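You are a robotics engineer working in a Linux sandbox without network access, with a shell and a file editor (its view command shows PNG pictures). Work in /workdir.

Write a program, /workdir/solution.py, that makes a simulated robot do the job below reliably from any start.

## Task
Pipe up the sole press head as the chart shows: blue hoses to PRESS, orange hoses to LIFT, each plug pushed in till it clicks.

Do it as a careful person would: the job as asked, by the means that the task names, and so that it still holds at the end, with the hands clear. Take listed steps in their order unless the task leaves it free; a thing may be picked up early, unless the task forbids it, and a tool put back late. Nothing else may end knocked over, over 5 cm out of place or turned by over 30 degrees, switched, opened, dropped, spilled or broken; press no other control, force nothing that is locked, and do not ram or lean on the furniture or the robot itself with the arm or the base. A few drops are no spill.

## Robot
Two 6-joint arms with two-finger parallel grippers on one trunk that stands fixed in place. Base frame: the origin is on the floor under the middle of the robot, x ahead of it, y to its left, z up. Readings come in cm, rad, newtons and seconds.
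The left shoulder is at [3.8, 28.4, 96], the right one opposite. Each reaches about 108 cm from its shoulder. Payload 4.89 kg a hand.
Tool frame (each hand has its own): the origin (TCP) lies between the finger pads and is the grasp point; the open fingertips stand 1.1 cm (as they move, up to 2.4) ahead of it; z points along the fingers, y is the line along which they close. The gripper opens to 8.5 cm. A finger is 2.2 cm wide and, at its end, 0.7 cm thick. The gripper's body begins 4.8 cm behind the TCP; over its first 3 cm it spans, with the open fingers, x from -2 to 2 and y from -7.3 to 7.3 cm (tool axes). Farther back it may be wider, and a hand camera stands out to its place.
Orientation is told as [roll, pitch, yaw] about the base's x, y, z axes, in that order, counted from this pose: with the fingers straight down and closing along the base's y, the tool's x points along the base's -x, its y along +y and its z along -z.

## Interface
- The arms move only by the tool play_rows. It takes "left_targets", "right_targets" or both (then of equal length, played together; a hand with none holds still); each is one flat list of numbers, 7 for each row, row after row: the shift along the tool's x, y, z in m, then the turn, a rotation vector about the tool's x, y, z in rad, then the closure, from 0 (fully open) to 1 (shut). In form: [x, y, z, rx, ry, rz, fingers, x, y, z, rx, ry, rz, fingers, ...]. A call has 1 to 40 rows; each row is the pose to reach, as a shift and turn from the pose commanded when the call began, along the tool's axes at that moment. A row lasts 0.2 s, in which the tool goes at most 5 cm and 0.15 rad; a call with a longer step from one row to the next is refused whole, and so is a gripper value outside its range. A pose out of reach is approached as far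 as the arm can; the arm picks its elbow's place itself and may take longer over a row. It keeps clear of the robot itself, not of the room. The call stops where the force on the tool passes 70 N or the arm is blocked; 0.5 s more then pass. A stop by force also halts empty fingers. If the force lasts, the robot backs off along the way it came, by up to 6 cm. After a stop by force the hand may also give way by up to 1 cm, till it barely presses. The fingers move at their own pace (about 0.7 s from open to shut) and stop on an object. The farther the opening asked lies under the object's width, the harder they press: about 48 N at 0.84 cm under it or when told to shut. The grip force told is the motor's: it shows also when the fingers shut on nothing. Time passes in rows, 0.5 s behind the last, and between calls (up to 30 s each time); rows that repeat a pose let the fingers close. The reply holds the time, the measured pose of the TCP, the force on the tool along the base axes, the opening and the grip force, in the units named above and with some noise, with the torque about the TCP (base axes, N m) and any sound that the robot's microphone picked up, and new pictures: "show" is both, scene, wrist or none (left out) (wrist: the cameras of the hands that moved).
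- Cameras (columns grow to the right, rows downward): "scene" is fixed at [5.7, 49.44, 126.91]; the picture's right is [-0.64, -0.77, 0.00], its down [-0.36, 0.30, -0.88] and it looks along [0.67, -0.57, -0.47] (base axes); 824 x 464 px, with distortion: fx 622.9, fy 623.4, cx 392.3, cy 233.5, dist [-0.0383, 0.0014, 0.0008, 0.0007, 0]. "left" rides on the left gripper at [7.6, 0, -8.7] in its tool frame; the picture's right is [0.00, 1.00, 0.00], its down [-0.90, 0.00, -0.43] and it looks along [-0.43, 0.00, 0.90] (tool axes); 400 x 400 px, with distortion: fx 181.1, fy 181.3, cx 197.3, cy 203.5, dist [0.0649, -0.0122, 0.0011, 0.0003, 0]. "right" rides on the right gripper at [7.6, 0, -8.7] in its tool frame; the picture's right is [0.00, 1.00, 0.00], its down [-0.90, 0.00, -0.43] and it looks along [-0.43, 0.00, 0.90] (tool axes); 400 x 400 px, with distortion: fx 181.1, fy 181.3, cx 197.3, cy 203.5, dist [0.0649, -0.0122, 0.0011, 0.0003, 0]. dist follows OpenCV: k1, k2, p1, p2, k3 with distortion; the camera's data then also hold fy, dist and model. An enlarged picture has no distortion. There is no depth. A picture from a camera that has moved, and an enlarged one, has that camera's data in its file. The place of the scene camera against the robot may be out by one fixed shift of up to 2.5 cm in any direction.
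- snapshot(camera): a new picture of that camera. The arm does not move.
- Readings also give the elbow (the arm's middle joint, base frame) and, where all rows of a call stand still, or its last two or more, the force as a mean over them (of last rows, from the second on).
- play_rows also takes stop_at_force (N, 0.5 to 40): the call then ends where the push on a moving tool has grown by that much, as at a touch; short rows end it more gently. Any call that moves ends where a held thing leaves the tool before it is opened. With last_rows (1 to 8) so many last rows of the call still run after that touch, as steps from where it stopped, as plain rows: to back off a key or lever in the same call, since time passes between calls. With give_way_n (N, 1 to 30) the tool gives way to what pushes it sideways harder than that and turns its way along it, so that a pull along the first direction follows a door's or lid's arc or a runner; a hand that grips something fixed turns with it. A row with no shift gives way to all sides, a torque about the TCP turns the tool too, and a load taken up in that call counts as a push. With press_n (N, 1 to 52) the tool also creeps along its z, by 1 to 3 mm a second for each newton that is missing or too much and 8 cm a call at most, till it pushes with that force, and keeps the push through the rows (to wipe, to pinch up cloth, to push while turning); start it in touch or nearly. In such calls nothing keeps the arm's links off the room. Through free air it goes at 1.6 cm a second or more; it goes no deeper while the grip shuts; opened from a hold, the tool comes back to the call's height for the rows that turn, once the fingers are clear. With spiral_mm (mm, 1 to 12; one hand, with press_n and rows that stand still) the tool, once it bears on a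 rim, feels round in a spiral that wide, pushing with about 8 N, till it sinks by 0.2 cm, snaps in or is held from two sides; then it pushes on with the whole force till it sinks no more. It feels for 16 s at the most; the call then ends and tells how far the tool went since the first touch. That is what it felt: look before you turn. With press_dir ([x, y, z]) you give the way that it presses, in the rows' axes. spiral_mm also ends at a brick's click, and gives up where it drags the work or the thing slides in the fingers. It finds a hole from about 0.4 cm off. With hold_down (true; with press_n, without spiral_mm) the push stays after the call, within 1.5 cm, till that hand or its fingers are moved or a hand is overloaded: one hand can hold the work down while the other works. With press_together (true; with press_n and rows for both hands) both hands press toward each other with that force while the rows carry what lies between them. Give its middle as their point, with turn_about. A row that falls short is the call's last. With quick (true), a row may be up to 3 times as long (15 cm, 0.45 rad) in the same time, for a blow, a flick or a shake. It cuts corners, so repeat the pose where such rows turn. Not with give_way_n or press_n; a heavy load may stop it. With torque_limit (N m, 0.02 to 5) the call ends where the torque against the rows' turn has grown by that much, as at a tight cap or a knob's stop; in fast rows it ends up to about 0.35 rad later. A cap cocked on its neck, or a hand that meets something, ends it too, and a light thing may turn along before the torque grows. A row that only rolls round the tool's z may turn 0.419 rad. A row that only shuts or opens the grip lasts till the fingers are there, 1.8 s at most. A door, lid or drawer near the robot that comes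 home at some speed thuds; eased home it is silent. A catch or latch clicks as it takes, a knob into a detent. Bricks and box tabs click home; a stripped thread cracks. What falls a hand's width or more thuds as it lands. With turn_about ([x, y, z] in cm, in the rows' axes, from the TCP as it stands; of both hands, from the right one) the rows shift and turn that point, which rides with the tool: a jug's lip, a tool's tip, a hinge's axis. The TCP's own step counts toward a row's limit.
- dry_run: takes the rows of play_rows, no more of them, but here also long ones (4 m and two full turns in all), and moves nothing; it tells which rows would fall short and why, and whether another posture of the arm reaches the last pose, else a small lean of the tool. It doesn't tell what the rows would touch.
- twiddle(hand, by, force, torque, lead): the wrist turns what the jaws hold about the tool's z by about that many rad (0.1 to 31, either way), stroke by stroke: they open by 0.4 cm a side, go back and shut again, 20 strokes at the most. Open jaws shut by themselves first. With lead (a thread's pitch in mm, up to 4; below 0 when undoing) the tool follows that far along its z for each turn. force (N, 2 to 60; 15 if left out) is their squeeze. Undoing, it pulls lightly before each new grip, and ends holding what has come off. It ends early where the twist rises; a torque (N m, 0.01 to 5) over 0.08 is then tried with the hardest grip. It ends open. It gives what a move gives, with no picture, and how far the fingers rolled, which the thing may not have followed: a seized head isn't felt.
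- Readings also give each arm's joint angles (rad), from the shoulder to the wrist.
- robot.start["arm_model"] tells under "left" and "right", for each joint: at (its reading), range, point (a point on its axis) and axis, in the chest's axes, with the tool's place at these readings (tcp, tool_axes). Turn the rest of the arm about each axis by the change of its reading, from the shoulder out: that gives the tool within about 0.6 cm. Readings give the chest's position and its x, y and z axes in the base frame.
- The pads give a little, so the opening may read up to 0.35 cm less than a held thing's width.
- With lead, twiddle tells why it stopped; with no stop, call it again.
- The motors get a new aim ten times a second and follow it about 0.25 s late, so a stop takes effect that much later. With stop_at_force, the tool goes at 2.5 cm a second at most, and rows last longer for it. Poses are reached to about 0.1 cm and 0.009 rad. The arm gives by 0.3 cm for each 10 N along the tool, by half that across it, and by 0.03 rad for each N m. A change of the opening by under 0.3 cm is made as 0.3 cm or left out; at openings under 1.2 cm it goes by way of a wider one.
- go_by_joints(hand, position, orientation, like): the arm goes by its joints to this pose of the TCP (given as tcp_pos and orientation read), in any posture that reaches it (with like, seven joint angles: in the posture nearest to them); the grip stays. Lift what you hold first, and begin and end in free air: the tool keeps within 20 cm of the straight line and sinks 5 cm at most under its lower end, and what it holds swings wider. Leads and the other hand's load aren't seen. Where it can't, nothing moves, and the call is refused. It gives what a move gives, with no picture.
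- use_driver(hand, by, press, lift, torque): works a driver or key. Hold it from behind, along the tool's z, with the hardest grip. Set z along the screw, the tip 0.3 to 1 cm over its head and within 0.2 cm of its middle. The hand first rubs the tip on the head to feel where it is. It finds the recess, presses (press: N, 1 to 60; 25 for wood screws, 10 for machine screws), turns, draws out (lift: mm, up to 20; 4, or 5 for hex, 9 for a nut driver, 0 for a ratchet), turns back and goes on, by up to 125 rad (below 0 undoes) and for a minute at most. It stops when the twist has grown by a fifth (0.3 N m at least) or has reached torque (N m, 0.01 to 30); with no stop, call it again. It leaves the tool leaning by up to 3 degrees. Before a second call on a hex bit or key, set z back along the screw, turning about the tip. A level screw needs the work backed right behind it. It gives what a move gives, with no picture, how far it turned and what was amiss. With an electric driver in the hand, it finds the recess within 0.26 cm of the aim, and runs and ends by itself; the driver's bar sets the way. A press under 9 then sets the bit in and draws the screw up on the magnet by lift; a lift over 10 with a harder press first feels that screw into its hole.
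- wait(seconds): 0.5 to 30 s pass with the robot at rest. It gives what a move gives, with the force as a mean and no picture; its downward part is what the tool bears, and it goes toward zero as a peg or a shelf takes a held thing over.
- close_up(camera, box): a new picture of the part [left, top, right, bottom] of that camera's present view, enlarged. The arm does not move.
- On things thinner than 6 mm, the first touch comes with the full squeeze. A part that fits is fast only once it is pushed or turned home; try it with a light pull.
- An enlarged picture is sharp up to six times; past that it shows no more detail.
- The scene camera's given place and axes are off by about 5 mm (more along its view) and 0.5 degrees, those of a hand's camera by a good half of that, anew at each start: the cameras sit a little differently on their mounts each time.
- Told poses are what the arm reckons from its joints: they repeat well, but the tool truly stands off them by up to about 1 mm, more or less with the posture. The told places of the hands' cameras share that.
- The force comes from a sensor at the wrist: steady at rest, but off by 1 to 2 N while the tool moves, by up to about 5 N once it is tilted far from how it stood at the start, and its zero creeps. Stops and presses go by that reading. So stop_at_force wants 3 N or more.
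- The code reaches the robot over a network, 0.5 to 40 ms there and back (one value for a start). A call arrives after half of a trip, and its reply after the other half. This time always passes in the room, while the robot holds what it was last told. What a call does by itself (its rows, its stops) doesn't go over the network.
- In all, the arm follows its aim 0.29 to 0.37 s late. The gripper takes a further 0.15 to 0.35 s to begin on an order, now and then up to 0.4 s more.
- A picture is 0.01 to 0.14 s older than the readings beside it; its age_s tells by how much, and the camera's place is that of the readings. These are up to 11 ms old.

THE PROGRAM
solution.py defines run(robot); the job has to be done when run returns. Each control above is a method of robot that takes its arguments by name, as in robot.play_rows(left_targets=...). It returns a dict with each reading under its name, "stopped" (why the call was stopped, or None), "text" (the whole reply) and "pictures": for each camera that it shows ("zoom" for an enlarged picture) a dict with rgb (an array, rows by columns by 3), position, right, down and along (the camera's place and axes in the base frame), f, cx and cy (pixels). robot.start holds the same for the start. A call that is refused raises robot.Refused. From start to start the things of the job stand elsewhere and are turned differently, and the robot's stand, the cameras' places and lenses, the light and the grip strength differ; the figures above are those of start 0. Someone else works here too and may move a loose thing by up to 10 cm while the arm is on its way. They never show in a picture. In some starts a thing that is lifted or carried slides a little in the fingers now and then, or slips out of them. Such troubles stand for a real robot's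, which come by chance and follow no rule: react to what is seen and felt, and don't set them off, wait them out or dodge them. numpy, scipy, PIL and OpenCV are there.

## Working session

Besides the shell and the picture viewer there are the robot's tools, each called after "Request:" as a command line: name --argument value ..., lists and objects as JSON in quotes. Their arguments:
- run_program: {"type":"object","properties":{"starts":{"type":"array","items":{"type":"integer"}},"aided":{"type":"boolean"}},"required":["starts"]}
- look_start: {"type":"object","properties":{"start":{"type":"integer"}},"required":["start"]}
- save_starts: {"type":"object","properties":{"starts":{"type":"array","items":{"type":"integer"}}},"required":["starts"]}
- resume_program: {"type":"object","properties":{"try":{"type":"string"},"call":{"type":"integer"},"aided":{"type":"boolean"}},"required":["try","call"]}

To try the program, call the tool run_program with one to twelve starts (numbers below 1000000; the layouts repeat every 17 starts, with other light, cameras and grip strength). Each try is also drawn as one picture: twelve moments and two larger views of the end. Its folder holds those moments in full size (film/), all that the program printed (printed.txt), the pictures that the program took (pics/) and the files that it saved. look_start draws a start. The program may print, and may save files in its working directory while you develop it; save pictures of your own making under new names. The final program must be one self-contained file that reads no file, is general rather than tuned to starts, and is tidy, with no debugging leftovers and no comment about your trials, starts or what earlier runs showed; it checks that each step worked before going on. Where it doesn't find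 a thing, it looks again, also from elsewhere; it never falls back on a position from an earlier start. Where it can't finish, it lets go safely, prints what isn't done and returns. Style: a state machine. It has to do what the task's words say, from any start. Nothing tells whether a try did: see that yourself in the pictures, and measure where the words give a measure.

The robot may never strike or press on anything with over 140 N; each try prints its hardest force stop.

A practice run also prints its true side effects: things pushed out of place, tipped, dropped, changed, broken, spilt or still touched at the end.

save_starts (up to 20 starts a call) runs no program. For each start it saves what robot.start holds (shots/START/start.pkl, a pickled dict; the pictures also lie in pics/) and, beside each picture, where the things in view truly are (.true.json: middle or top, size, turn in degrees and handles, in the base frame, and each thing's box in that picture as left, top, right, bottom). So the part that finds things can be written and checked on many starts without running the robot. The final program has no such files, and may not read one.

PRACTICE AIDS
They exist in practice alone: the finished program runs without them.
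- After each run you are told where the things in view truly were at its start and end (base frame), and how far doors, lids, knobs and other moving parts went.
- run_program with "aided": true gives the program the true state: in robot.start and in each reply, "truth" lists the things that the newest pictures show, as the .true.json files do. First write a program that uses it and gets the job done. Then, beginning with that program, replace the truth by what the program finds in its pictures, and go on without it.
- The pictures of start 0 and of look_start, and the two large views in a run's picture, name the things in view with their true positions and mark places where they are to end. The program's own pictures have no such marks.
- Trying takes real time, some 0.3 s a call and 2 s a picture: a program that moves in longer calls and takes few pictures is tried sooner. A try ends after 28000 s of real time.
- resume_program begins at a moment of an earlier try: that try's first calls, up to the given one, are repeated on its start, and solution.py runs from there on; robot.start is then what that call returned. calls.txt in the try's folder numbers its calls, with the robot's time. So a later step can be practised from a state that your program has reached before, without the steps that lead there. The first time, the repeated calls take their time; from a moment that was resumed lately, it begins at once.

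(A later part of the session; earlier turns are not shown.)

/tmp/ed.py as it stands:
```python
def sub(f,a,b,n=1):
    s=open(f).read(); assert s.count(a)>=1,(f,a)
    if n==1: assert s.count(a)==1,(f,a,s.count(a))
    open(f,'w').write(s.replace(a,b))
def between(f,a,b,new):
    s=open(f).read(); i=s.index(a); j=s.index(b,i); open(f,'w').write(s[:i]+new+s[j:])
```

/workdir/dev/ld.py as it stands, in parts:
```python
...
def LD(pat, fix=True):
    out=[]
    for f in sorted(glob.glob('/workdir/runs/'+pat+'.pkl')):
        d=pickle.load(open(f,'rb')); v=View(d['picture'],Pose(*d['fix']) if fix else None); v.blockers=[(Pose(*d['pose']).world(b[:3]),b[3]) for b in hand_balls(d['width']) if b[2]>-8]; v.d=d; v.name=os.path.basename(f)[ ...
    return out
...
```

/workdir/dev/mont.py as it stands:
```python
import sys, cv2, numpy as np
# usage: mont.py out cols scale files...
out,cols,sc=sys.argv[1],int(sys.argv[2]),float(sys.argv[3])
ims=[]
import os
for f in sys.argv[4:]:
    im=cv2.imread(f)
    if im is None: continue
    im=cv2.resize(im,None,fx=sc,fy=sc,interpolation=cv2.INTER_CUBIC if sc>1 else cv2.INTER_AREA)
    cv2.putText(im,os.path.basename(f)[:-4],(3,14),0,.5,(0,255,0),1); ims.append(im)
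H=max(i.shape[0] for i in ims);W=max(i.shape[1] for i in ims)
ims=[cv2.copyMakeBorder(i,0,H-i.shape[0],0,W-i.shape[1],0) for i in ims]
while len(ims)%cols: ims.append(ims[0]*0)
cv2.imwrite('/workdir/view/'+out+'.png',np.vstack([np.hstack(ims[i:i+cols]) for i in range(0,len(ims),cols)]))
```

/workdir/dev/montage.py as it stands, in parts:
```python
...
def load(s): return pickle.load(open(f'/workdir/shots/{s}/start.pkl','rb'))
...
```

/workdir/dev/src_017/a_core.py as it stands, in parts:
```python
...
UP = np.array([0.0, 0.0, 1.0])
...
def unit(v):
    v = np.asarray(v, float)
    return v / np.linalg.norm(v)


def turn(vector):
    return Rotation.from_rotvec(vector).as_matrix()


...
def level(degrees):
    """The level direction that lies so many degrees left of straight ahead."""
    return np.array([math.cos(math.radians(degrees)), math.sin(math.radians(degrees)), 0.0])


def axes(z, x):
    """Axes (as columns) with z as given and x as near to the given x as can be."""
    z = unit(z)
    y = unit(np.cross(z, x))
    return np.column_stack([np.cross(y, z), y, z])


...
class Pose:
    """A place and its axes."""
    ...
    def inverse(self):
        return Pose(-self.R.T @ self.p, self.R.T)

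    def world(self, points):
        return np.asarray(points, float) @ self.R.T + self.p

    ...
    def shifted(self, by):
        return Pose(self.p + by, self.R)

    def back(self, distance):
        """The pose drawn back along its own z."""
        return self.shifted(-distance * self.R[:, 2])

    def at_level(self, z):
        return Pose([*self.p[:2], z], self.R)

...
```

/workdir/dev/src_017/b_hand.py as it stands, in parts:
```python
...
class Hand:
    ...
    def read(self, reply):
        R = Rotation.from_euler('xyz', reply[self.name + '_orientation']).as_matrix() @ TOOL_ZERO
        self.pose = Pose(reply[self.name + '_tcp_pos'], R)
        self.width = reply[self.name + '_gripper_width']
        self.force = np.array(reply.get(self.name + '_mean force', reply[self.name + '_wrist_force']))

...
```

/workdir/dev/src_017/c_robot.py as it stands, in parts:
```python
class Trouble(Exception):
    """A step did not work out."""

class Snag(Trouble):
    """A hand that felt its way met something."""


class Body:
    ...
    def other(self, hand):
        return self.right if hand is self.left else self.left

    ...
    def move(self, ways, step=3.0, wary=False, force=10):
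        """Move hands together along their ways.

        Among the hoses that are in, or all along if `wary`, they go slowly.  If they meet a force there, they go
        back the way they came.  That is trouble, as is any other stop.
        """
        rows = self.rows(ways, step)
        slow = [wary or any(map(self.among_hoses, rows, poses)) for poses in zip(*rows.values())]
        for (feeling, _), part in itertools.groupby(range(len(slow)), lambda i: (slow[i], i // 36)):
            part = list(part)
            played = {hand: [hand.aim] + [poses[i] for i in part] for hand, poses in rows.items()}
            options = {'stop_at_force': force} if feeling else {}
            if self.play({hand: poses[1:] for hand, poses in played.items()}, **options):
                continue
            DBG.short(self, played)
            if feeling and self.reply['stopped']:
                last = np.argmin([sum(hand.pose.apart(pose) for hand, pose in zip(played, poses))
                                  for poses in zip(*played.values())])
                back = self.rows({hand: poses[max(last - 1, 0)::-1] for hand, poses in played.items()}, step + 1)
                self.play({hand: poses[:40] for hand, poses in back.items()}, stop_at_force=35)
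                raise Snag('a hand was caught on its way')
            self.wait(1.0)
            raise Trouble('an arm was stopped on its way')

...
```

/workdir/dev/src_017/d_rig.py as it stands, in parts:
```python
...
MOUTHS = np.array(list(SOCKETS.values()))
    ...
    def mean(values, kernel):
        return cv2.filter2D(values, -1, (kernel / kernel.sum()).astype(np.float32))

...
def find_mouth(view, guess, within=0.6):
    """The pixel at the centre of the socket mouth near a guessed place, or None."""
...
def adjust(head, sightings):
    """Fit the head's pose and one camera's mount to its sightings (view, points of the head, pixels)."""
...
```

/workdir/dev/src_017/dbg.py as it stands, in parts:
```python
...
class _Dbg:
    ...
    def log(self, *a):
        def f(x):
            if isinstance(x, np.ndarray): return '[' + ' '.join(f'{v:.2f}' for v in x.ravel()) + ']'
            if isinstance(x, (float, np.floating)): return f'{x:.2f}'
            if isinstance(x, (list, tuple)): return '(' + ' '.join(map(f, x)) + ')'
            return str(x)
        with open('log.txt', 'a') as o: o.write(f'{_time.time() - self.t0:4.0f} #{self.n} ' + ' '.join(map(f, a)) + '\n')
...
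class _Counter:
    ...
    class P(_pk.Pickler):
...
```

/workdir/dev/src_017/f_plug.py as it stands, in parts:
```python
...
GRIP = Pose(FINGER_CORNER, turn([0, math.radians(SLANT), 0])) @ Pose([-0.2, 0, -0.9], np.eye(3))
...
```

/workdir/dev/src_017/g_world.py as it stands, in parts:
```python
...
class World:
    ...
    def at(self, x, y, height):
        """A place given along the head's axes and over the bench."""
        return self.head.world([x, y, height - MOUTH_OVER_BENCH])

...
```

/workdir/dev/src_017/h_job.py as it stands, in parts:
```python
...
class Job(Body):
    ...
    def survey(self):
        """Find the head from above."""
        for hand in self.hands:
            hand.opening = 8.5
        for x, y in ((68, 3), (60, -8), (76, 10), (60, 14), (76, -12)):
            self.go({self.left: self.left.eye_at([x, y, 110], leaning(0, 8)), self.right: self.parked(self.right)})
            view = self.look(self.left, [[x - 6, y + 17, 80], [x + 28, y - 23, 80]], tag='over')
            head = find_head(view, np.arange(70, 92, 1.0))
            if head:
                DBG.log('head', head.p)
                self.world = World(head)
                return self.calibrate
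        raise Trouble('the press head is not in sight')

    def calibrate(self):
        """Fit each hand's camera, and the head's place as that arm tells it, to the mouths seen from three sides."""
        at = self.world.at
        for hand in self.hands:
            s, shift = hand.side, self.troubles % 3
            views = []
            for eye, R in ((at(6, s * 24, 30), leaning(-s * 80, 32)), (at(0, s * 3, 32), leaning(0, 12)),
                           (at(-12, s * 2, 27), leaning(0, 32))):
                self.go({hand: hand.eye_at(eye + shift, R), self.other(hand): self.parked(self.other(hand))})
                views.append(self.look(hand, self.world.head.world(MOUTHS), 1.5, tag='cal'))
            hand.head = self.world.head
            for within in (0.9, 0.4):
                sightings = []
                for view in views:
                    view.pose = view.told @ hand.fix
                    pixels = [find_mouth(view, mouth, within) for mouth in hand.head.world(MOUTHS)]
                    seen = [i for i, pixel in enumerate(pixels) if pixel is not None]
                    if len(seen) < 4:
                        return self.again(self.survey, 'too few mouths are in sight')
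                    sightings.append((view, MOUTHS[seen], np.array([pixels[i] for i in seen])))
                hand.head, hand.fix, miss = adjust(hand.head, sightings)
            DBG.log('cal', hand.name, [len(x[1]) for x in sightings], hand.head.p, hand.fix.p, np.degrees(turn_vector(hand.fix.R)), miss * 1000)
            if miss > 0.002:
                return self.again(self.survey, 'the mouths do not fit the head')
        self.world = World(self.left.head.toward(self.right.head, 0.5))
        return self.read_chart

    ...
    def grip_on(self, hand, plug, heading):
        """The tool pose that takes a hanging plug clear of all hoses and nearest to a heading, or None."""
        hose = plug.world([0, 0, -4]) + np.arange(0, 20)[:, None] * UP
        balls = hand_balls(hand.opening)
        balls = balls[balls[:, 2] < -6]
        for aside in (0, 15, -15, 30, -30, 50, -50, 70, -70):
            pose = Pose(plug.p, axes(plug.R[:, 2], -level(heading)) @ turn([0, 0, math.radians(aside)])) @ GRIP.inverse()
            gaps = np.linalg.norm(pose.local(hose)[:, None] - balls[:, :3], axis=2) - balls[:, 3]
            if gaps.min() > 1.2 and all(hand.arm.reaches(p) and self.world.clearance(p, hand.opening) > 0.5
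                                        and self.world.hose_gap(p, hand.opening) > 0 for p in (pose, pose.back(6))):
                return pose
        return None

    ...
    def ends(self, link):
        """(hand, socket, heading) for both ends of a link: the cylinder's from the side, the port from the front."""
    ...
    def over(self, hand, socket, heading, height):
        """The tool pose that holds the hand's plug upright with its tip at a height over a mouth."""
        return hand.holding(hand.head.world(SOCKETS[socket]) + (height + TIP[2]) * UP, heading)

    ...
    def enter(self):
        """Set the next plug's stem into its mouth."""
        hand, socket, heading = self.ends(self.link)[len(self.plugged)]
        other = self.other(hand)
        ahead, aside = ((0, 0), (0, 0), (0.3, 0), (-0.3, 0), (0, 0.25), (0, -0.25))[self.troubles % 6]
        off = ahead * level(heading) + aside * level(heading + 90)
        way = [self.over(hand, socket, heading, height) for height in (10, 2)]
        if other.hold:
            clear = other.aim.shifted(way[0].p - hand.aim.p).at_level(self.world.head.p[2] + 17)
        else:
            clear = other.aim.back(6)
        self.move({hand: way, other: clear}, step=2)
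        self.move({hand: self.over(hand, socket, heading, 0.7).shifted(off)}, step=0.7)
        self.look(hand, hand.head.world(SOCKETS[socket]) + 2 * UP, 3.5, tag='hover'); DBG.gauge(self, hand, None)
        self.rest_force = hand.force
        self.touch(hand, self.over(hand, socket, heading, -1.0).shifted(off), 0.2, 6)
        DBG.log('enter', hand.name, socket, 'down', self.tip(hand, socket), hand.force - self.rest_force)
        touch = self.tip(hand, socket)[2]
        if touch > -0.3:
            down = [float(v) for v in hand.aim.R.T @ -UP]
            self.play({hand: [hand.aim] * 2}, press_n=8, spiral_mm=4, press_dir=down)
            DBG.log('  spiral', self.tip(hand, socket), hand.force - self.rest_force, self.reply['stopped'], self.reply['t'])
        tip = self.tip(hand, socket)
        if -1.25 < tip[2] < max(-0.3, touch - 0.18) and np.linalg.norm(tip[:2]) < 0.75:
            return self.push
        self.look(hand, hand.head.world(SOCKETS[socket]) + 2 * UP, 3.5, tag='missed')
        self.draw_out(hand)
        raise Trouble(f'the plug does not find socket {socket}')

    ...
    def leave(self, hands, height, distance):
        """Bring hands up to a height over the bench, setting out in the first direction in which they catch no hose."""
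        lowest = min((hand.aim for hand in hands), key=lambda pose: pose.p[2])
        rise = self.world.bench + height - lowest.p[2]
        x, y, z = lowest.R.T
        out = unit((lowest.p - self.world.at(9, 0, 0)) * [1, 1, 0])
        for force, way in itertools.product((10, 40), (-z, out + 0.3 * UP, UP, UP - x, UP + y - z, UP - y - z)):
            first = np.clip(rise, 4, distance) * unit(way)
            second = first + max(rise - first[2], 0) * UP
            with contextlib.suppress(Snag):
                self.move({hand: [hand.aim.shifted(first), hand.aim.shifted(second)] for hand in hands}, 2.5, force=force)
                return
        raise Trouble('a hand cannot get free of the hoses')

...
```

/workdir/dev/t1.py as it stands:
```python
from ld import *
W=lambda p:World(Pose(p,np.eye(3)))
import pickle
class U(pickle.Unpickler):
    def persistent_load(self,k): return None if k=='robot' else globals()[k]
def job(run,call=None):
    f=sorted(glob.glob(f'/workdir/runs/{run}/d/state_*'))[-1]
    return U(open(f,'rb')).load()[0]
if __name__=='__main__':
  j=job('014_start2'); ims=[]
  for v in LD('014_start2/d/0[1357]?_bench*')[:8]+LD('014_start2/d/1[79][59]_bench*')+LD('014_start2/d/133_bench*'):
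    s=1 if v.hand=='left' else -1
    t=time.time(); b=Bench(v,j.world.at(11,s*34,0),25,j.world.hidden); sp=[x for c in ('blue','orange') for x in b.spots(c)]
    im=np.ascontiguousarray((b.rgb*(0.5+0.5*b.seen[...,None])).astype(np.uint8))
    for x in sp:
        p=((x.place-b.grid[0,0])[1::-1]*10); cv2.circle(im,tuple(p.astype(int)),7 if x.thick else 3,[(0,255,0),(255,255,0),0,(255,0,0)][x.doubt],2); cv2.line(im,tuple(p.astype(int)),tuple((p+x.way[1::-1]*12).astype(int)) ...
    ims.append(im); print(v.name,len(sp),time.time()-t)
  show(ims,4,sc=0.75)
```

View /workdir/view/m.png

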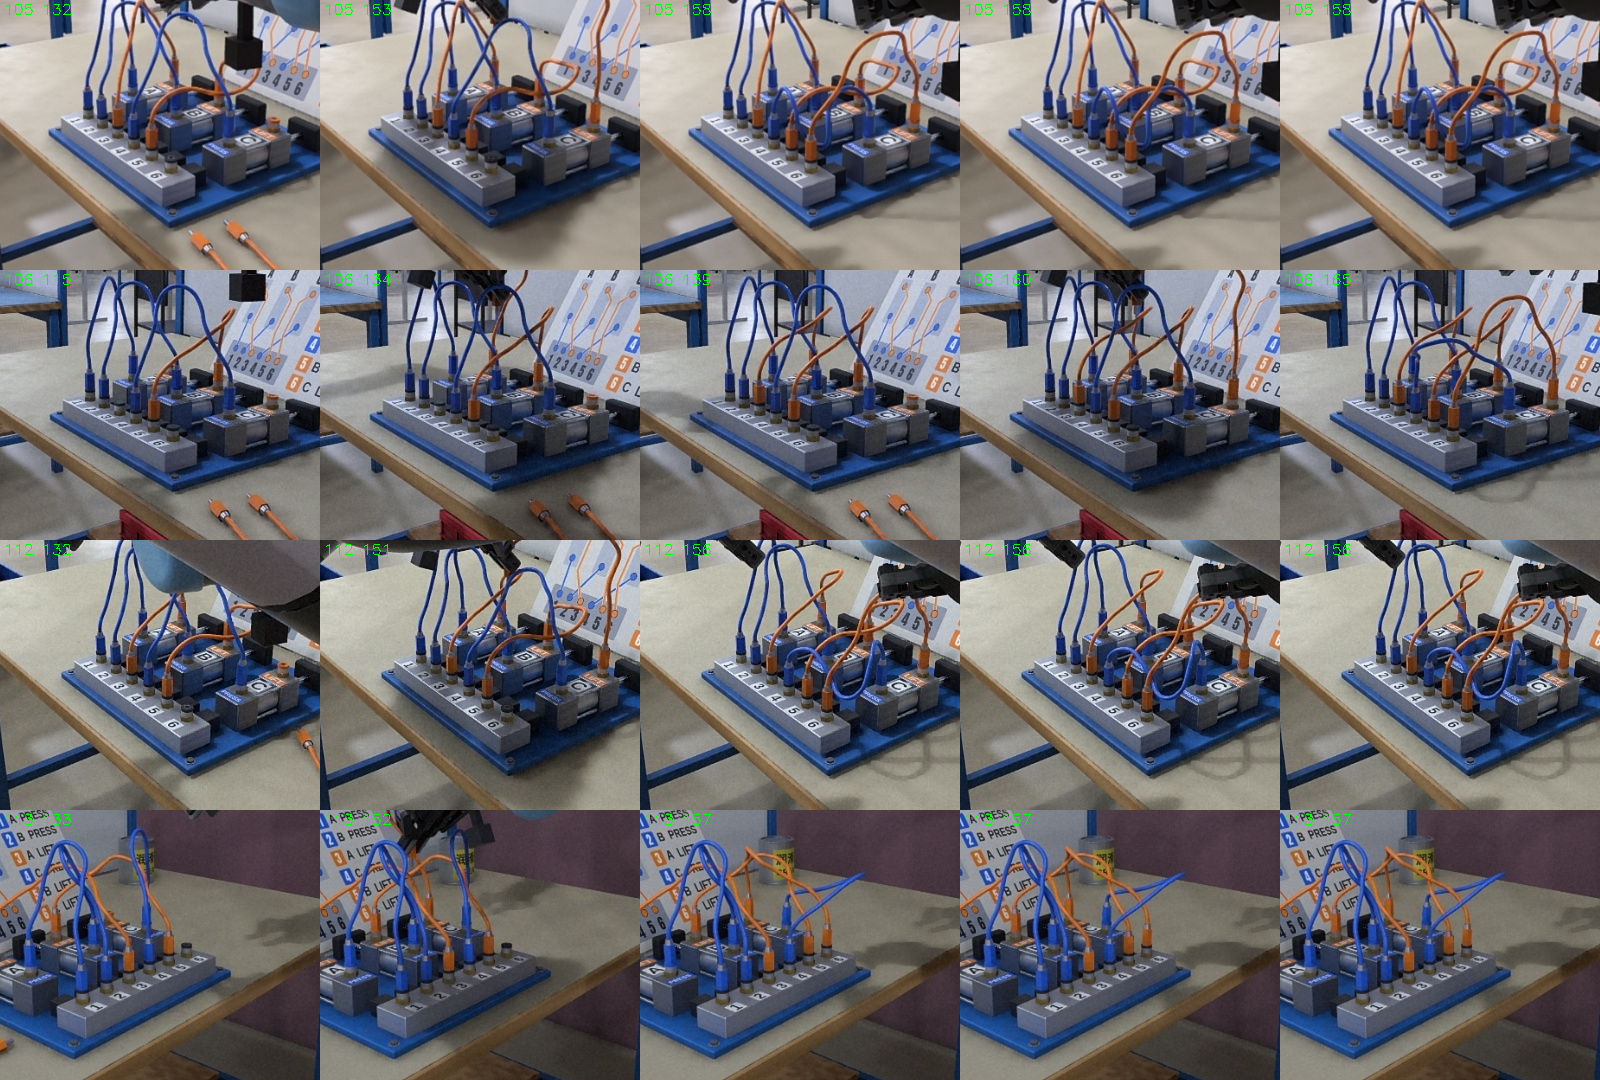

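```bash
cd /workdir/dev; sed -n '/#59/,/#74/p' ../runs/017_start111/log.txt | cut -c1-170 | head -30; python3 - <<'E'
from t1 import *
ims=[]
for s in (106,117):
    j=job(f'017_start{s}')
    print(open(f'/workdir/runs/017_start{s}/log.txt').read()[:420])
    for v in LD(f'017_start{s}/d/00[567]_cal*',False):
        h=j.right; v.pose=v.told@h.fix
        print(v.name,[find_mouth(v,m,.9) is not None for m in h.head.world(MOUTHS)].count(True)); ims.append(v.rgb)
E
python3 - <<'E'
import re,glob,numpy as np
E=[];S=[]
for f in sorted(glob.glob('/workdir/runs/017_*/log.txt')):
    last={}
    for l in open(f):
        m=re.search(r'gauge (\w+) (\S+) (None|\(\[(\S+) (\S+)\] (\S+)\)) score (\S+) true (None|\(\[(\S+) (\S+) (\S+)\])',l)
        if m and m.group(9):
            t=np.array([float(m.group(i)) for i in (9,10,11)])
            if m.group(4):
                E.append((float(m.group(4))-t[0],float(m.group(5))-t[2],float(m.group(7)),t[0],t[2]))
                if m.group(1) in last: S.append(np.linalg.norm(t-last[m.group(1)]))
            else: last[m.group(1)]=t
E=np.array(E); print(len(E),E.mean(0).round(2),E.std(0).round(2),abs(E).max(0),E.min(0)); print(np.sort(S)[-8:])
E
grep -c spiral ../runs/017_*/log.txt | tr '\n' ' '; grep -h "  pre" ../runs/017_*/log.txt | awk '{print int($NF+0.5)}' | sort -n | uniq -c | tr '\n' ';'
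```

```text
   0 #0 == survey call 0 t 0.00
   3 #1 head [72.80 5.09 80.00]
   3 #1 == calibrate call 2 t 3.10
  14 #4 cal left (11 12 12) [73.52 5.13 80.24] [-0.06 0.69 -0.26] [-0.18 -0.06 -0.03] 0.16
  24 #7 TROUBLE too few mouths are in sight 0 ((left None False 8.51) (right None False 8.51)) 22.60
  25 #8 == survey call 15 t 22.60
  31 #9 head [73.71 5.14 80.00]
  31 #9 == calibrate call 17 t 28.10
  43 #12 cal left (12 12 1
005_cal_r 11
006_cal_r 12
007_cal_r 12
   0 #0 == survey call 0 t 0.00
   3 #1 head [68.56 -0.19 79.00]
   3 #1 == calibrate call 2 t 2.70
  15 #4 cal left (11 11 11) [68.53 -0.02 80.22] [-0.10 0.60 -0.59] [0.17 0.10 0.27] 0.12
  27 #7 TROUBLE too few mouths are in sight 0 ((left None False 8.53) (right None False 8.53)) 24.20
  28 #8 == survey call 15 t 24.20
  32 #9 head [68.57 -0.03 80.00]
  32 #9 == calibrate call 17 t 29.50
  43 #12 cal left (12 12 1
005_cal_r 11
006_cal_r 11
007_cal_r 11
114 [-0.01  0.    2.38  0.05  0.02] [0.08 0.1  0.55 0.12 0.14] [0.27 0.24 4.38 0.45 0.91] [-0.27 -0.22  1.17 -0.25 -0.3 ]
[0.15748016 0.15748016 0.15811388 0.16401219 0.16613248 0.17888544
 0.18493242 0.19131126]
../runs/017_start103/log.txt:3 ../runs/017_start105/log.txt:8 ../runs/017_start106/log.txt:2 ../runs/017_start108/log.txt:4 ../runs/017_start109/log.txt:0 ../runs/017_start111/log.txt:1 ../runs/017_start112/log.txt:1 ../runs/017_start113/log.txt:1 ../runs/017_start115/log.txt:2 ../runs/017_start116/log.txt:2 ../runs/017_start117/log.txt:1 ../runs/017_start118/log.txt:2     122 0;      4 1;      1 2;      1 3;      4 15;      5 16;      4 31;
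```

```bash
cd /workdir/dev; grep -B14 -A12 "keep still" ../runs/017_start111/log.txt | cut -c1-170; python3 mont.py m 4 0.8 ../runs/017_start111/d/06[1-9]_*.jpg ../runs/017_start111/d/070_*.jpg
```

```text
 544 #57   push [0.00 0.05 -1.32] [-3.80 -3.10 17.70] 1.60 9
 545 #57 == let_go call 182 t 317.40
 555 #58 == find call 188 t 328.10
 561 #60 pick blue left 6.60 [65.78 27.67 74.40] False 28.50 [0.00 -0.00 -1.00]
 561 #60 == pick call 191 t 331.20
 566 #61   near ((18.60 [65.60 27.91 74.40]) (20.69 [65.60 27.91 74.40])) [-0.40 0.92 0.00]
 568 #61   touch 0.09 True [-0.70 0.20 1.30]
 572 #61   width 0.47 [-0.35 0.44 1.00]
 577 #61 == hang call 198 t 346.30
 591 #61 == take call 199 t 353.60
 618 #63   candidate [0.05 0.65 -0.25] [0.02 0.10 -1.00] 6.43 0.04
 625 #64   pre [0.27 0.18 -0.38] [0.01 0.11 -0.99] 5.16 0.21 tilt 46.18 aside 0.28
 630 #65   pre [0.12 0.26 -0.30] [0.00 0.11 -0.99] 5.42 0.27 tilt 46.18 aside 0.28
 634 #66   pre [-0.00 0.20 -0.16] [0.02 0.10 -1.00] 5.50 0.29 tilt 46.18 aside 0.28
 638 #66 TROUBLE the hanging plug does not keep still 0 ((left flat False 0.47) (right None False 4.52)) 377.20
 639 #67 == sort_out call 212 t 377.20
 650 #67 == hang call 214 t 383.90
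 653 #67 == take call 215 t 385.20
 677 #69   candidate [-0.73 0.33 -0.07] [-0.02 0.09 -1.00] 6.43 0.02
 684 #70   pre [0.00 -0.02 0.03] [-0.02 0.09 -1.00] 6.45 0.02 tilt 44.39 aside 0.18
 692 #72   gauge right 1.60 None score None true ([-0.08 0.02 0.19] 5 5.07)
 692 #72   drop [-3.25 5.39 26.05]
 692 #72 == pass_over call 226 t 405.90
 707 #73 == hang call 230 t 413.30
 710 #73 == take call 231 t 414.80
 722 #75   candidate [0.99 -0.01 -0.14] [-0.09 -0.05 -1.00] 7.03 0.04
 726 #76   pre [0.04 -0.03 -0.03] [-0.08 -0.04 -1.00] 6.81 0.05 tilt 38.47 aside 0.28
```

View /workdir/view/m.png

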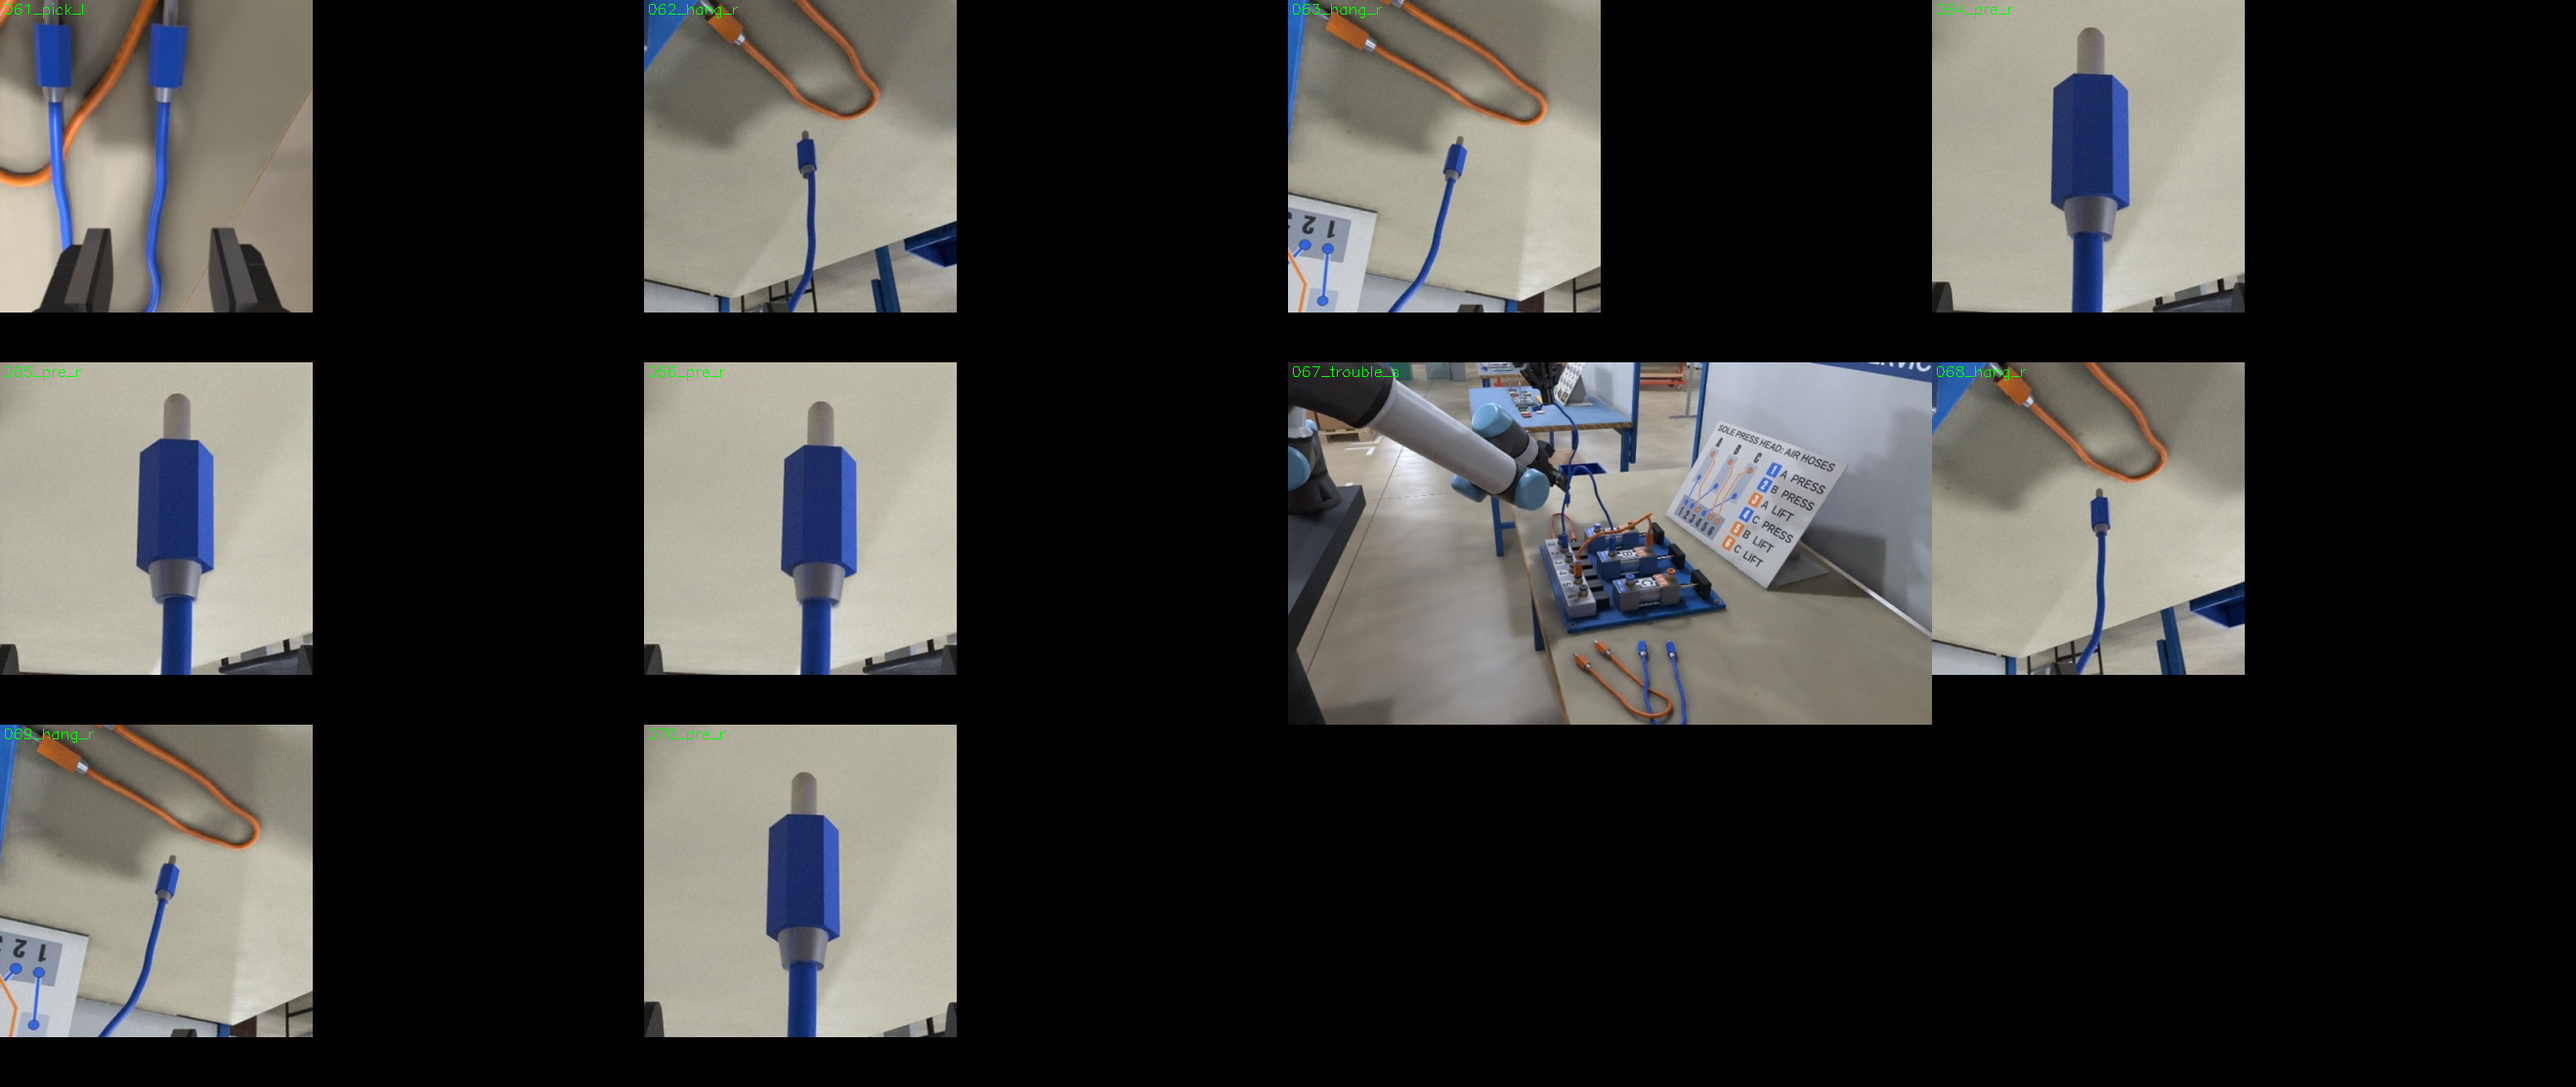

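```bash
cd /workdir/src; cat > /tmp/e3.py <<'E'
exec(open('/tmp/ed.py').read())
J='h_job.py'
sub(J,'''        if other.hold:
            clear = other.aim.shifted(way[0].p - hand.aim.p).at_level(self.world.head.p[2] + 17)
        else:
            clear = other.aim.back(6)
''','''        if other.hold:
            waiting = self.over(*self.ends(self.link)[1], 11)
            clear = [waiting.shifted([-2.5, 0, 4]), waiting]
        else:
            clear = other.aim.back(6)
''')
sub(J,'''        for aside in (0, 15, -15, 30, -30, 50, -50, 70, -70):
            pose = Pose(plug.p, axes(plug.R[:, 2], -level(heading)) @ turn([0, 0, math.radians(aside)])) @ GRIP.inverse()''',
'''        for aside in self.near.side * np.radians([0, 15, -15, 30, 50, 70]):
            pose = Pose(plug.p, axes(plug.R[:, 2], -level(heading)) @ turn([0, 0, aside])) @ GRIP.inverse()''')
sub(J,"if gaps.min() > 1.2 and","if gaps.min() > 0.6 and")
between(J,'''        lowest = min((hand.aim for hand in hands)''','''        raise Trouble('a hand cannot get free''','''        lowest = min(hands, key=lambda hand: hand.aim.p[2])
        x, y, z = lowest.aim.R.T
        out = unit((lowest.aim.p - self.world.at(9, 0, 0)) * [1, 1, 0])
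        for force, way in itertools.product((10, 40), (-z, out + 0.3 * UP, UP, UP - x, UP + y - z, UP - y - z)):
            rise = self.world.bench + height - lowest.aim.p[2]
            first = np.clip(rise, 4, distance) * unit(way)
            second = first + max(rise - first[2], 0) * UP
            with contextlib.suppress(Blocked):
                self.move({hand: [hand.aim.shifted(first), hand.aim.shifted(second)] for hand in hands}, 2.5, force=force)
                return
''')
sub(J,"in which they catch no hose.","in which nothing holds them.")
sub(J,"'a hand cannot get free of the hoses'","'a hand cannot get free'")
sub('c_robot.py','''class Snag(Trouble):
    """A hand that felt its way met something."""''','''class Blocked(Trouble):
    """A hand did not get to where it was sent."""''')
sub('c_robot.py',"raise Snag(","raise Blocked(")
sub('c_robot.py',"raise Trouble('an arm was stopped","raise Blocked('an arm was stopped")
sub(J,'''            hand.head = self.world.head
            for within in (0.9, 0.4):''','''            hand.head = self.other(hand).head or self.world.head
            for within in (1.5, 0.4):''')
sub(J,'''            hand.opening = 8.5
        for x, y in ((68, 3)''','''            hand.opening, hand.head = 8.5, None
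        for x, y in ((68, 3)''')
E
python3 /tmp/e3.py; cd ../dev; ./build.sh; python3 check.py; cat > t14.py <<'E'
from t1 import *
from multiprocessing import Pool
def work(run):
    out=[]
    V=LD(run+'/d/00[2-7]_cal*',False)
    hl=None
    head=None
    m=open(f'/workdir/runs/{run}/log.txt').read().split('head [')[1].split(']')[0]
    head=Pose([float(x) for x in m.split()],np.eye(3))
    for views in (V[:3],V[3:]):
        fix=Pose(np.zeros(3),np.eye(3)); cnt=[]
        for within in (1.5,.4):
            S=[]
            for v in views:
                v.pose=v.told@fix
                px=[find_mouth(v,m,within) for m in head.world(MOUTHS)]; seen=[i for i,p in enumerate(px) if p is not None]; cnt.append(len(seen))
                S.append((v,MOUTHS[seen],np.array([px[i] for i in seen])))
            head,fix,miss=adjust(head,S)
        out.append(f'{cnt} {head.p} {fix.p} {miss*1000:.2f}')
    return run,out
if __name__=='__main__':
    with Pool(2) as P:
        for r,o in P.map(work,[os.path.basename(r) for r in sorted(glob.glob('/workdir/runs/01[67]_*'))]): print(r[4:],*o)
E
python3 t14.py
```

```text
start1 [11, 12, 11, 11, 11, 11] [68.57 -0.05 80.01] [ 0.03  0.22 -0.58] 0.22 [11, 11, 11, 11, 11, 10] [68.37  0.03 79.9 ] [0.02 0.08 0.52] 0.21
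start10 [11, 12, 11, 12, 12, 12] [73.48 -0.05 80.23] [-0.08  0.24 -0.24] 0.19 [12, 11, 10, 11, 11, 10] [73.52 -0.03 80.15] [0.12 0.32 0.24] 0.12
start11 [11, 12, 11, 11, 12, 11] [ 73.5  -10.01  80.22] [-0.1   0.35 -0.01] 0.18 [11, 12, 12, 11, 12, 12] [ 73.42 -10.08  80.05] [-0.02 -0.07  0.01] 0.18
start12 [11, 12, 11, 11, 12, 12] [68.45  0.01 80.3 ] [ 0.19  0.85 -0.38] 0.34 [11, 11, 11, 11, 12, 12] [68.48 -0.08 80.12] [0.08 0.01 0.15] 0.26
start13 [11, 12, 11, 11, 12, 12] [68.5   0.01 80.11] [ 0.18  0.18 -0.15] 0.14 [12, 11, 11, 11, 11, 11] [68.52  0.01 80.11] [0.1  0.26 0.21] 0.25
start14 [11, 12, 11, 11, 12, 11] [73.41  0.03 80.18] [ 0.02 -0.   -0.17] 0.32 [12, 12, 11, 10, 11, 10] [73.4   0.01 80.02] [ 0.18 -0.08  0.3 ] 0.24
start3 [11, 12, 12, 11, 12, 10] [73.5  -0.01 79.96] [-0.15  0.22  0.39] 0.14 [10, 12, 12, 11, 12, 12] [73.43 -0.01 80.06] [-0.09  0.04 -0.69] 0.35
start4 [11, 12, 11, 11, 12, 12] [73.45  5.02 80.06] [-0.12  0.3   0.11] 0.21 [10, 12, 12, 10, 11, 11] [73.47  5.06 80.09] [ 0.21 -0.09  0.2 ] 0.16
start6 [11, 11, 11, 12, 11, 12] [73.53 -5.04 80.17] [-0.01 -0.06 -0.18] 0.20 [12, 12, 11, 11, 11, 11] [73.53 -4.99 80.08] [-0.31  0.02 -0.16] 0.30
start7 [11, 12, 11, 11, 11, 11] [68.58  5.06 80.19] [-0.06  0.33  0.37] 0.16 [11, 12, 11, 12] [68.49  4.98 80.1 ] [0.04 0.06 0.06] 0.15
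start8 [11, 12, 11, 11, 12, 11] [ 68.45 -10.07  80.08] [-0.03  0.19 -0.09] 0.11 [12, 11, 11, 11] [68.42 -9.9  79.87] [0.2  0.12 0.07] 0.09
start9 [11, 11, 10, 11, 11, 10] [68.49 -5.   80.19] [-0.17  0.01  0.05] 0.12 [11, 12, 10, 9, 11, 10] [68.47 -4.93 80.16] [0.11 0.03 0.29] 0.27
start103 [11, 12, 11, 11, 12, 12] [68.47 -0.02 80.16] [ 0.06  0.38 -0.15] 0.19 [11, 11, 11, 12, 12, 12] [68.47 -0.01 79.97] [-0.02  0.16 -0.82] 0.15
start105 [11, 12, 11, 11, 12, 12] [73.6  -0.04 80.13] [ 0.08  0.35 -0.44] 0.30 [11, 12, 11, 11, 12, 11] [73.47 -0.   80.12] [0.07 0.21 0.12] 0.27
start106 [11, 12, 11, 11, 12, 12] [73.52  5.13 80.24] [-0.06  0.69 -0.26] 0.15 [11, 12, 12, 11, 12, 12] [73.52  5.01 80.14] [ 0.26  0.07 -0.11] 0.16
start108 [11, 11, 11, 11, 11, 12] [73.51 -4.96 80.27] [ 0.15  0.4  -0.02] 0.18 [11, 11, 11, 11, 12, 11] [73.49 -5.04 80.15] [ 0.21  0.14 -0.11] 0.24
start109 [11, 12, 10, 11, 12, 11] [68.46  4.96 80.11] [-0.23  0.24 -0.  ] 0.17 [11, 12, 11, 11, 11, 11] [68.44  4.94 80.34] [-0.31  0.27  0.05] 0.22
start111 [11, 11, 11, 11, 11, 11] [68.62 -4.97 80.15] [-0.06  0.25 -0.03] 0.19 [12, 11, 11, 12, 12, 11] [68.49 -5.1  80.24] [-0.02  0.15 -0.21] 0.20
start112 [11, 12, 10, 11, 12, 12] [73.56  0.06 80.17] [-0.22  0.15 -0.19] 0.23 [11, 12, 11, 11, 11, 11] [73.45  0.01 80.07] [0.15 0.43 0.05] 0.20
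start113 [11, 12, 11, 12, 12, 10] [ 73.45 -10.03  80.11] [-0.01 -0.2  -0.11] 0.21 [11, 11, 10, 11, 11, 10] [ 73.43 -10.03  79.99] [-0.07  0.03  0.15] 0.20
start115 [11, 12, 11, 11, 12, 12] [68.49  0.01 80.14] [-0.07  0.3  -0.48] 0.12 [11, 12, 11, 11, 12, 11] [68.52 -0.02 80.17] [-0.14 -0.19  0.09] 0.20
start116 [11, 12, 11, 11, 12, 11] [73.52 -0.1  80.05] [-0.12  0.08 -0.32] 0.26 [12, 11, 11, 11, 11, 11] [73.57  0.11 79.99] [0.15 0.18 0.31] 0.23
start117 [11, 12, 11, 11, 11, 11] [68.53 -0.02 80.22] [-0.1   0.6  -0.59] 0.12 [10, 11, 10, 11, 11, 11] [68.49 -0.12 80.11] [-0.3  -0.    0.03] 0.17
start118 [11, 12, 11, 11, 12, 12] [ 68.52 -10.03  80.16] [ 0.15  0.33 -0.04] 0.11 [10, 12, 10, 11] [ 68.59 -10.09  80.46] [-0.21  0.04  0.09] 0.12
```

```bash
cd /workdir/dev; cat > t15.py <<'E'
import glob,pickle,sys,numpy as np
np.set_printoptions(precision=1,suppress=True)
# lying plugs that show up at a place where none was before
for run in sorted(glob.glob('/workdir/runs/'+sys.argv[1]+'_*')):
    known=[]; out=[]
    for f in sorted(glob.glob(run+'/d/[0-9]*.pkl')):
        d=pickle.load(open(f,'rb')); n=f.split('/')[-1][:-4]
        T=[np.array(x['centre']) for x in d['truth'] or [] if 'plug' in x['name'] and x['centre'][2]<76.5]
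        for c in T:
            if not any(np.linalg.norm(c-k)<1.5 for k in known):
                known.append(c)
                if len(known)>12: out.append((n,c))
    print(run.split('/')[-1],len(known),out[:5])
E
python3 t15.py 017
```

```text
017_start103 10 []
017_start105 11 []
017_start106 10 []
017_start108 10 []
017_start109 10 []
017_start111 11 []
017_start112 10 []
017_start113 12 []
017_start115 10 []
017_start116 10 []
017_start117 10 []
017_start118 10 []
```

```bash
cd /workdir && ls src dev runs | head -100 && wc -l src/*.py solution.py
```

```text
dev:
base.py
build.sh
check.py
e1.py
e2.py
e3.py
e4.py
e5.py
geo.py
kin.py
ld.py
mont.py
montage.py
src_014
src_015
src_016
src_017
t1.py
t10.py
t11.py
t12.py
t13.py
t14.py
t15.py
t2.py
t3.py
t4.py
t5.py
t6.py
t7.py
t8.py
t9.py
tab.py
vs.py

runs:
002_start0
003_start0
004_start0
005_start0
006_start0
007_start0
007_start14
007_start2
007_start9
008_start0
009_start0
010_start0
011_start0
012_start0
013_start0
014_start0
014_start2
015_start0
015_start2
015_start5
015_start9
016_start1
016_start10
016_start11
016_start12
016_start13
016_start14
016_start3
016_start4
016_start6
016_start7
016_start8
016_start9
017_start103
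017_start105
017_start106
017_start108
017_start109
017_start111
017_start112
017_start113
017_start115
017_start116
017_start117
017_start118

src:
a_core.py
b_hand.py
c_robot.py
d_rig.py
dbg.py
e_see.py
f_plug.py
g_world.py
h_job.py
   155 src/a_core.py
    99 src/b_hand.py
   134 src/c_robot.py
    99 src/d_rig.py
    93 src/dbg.py
    94 src/e_see.py
   247 src/f_plug.py
   111 src/g_world.py
   633 src/h_job.py
  1665 solution.py
  3330 total
```

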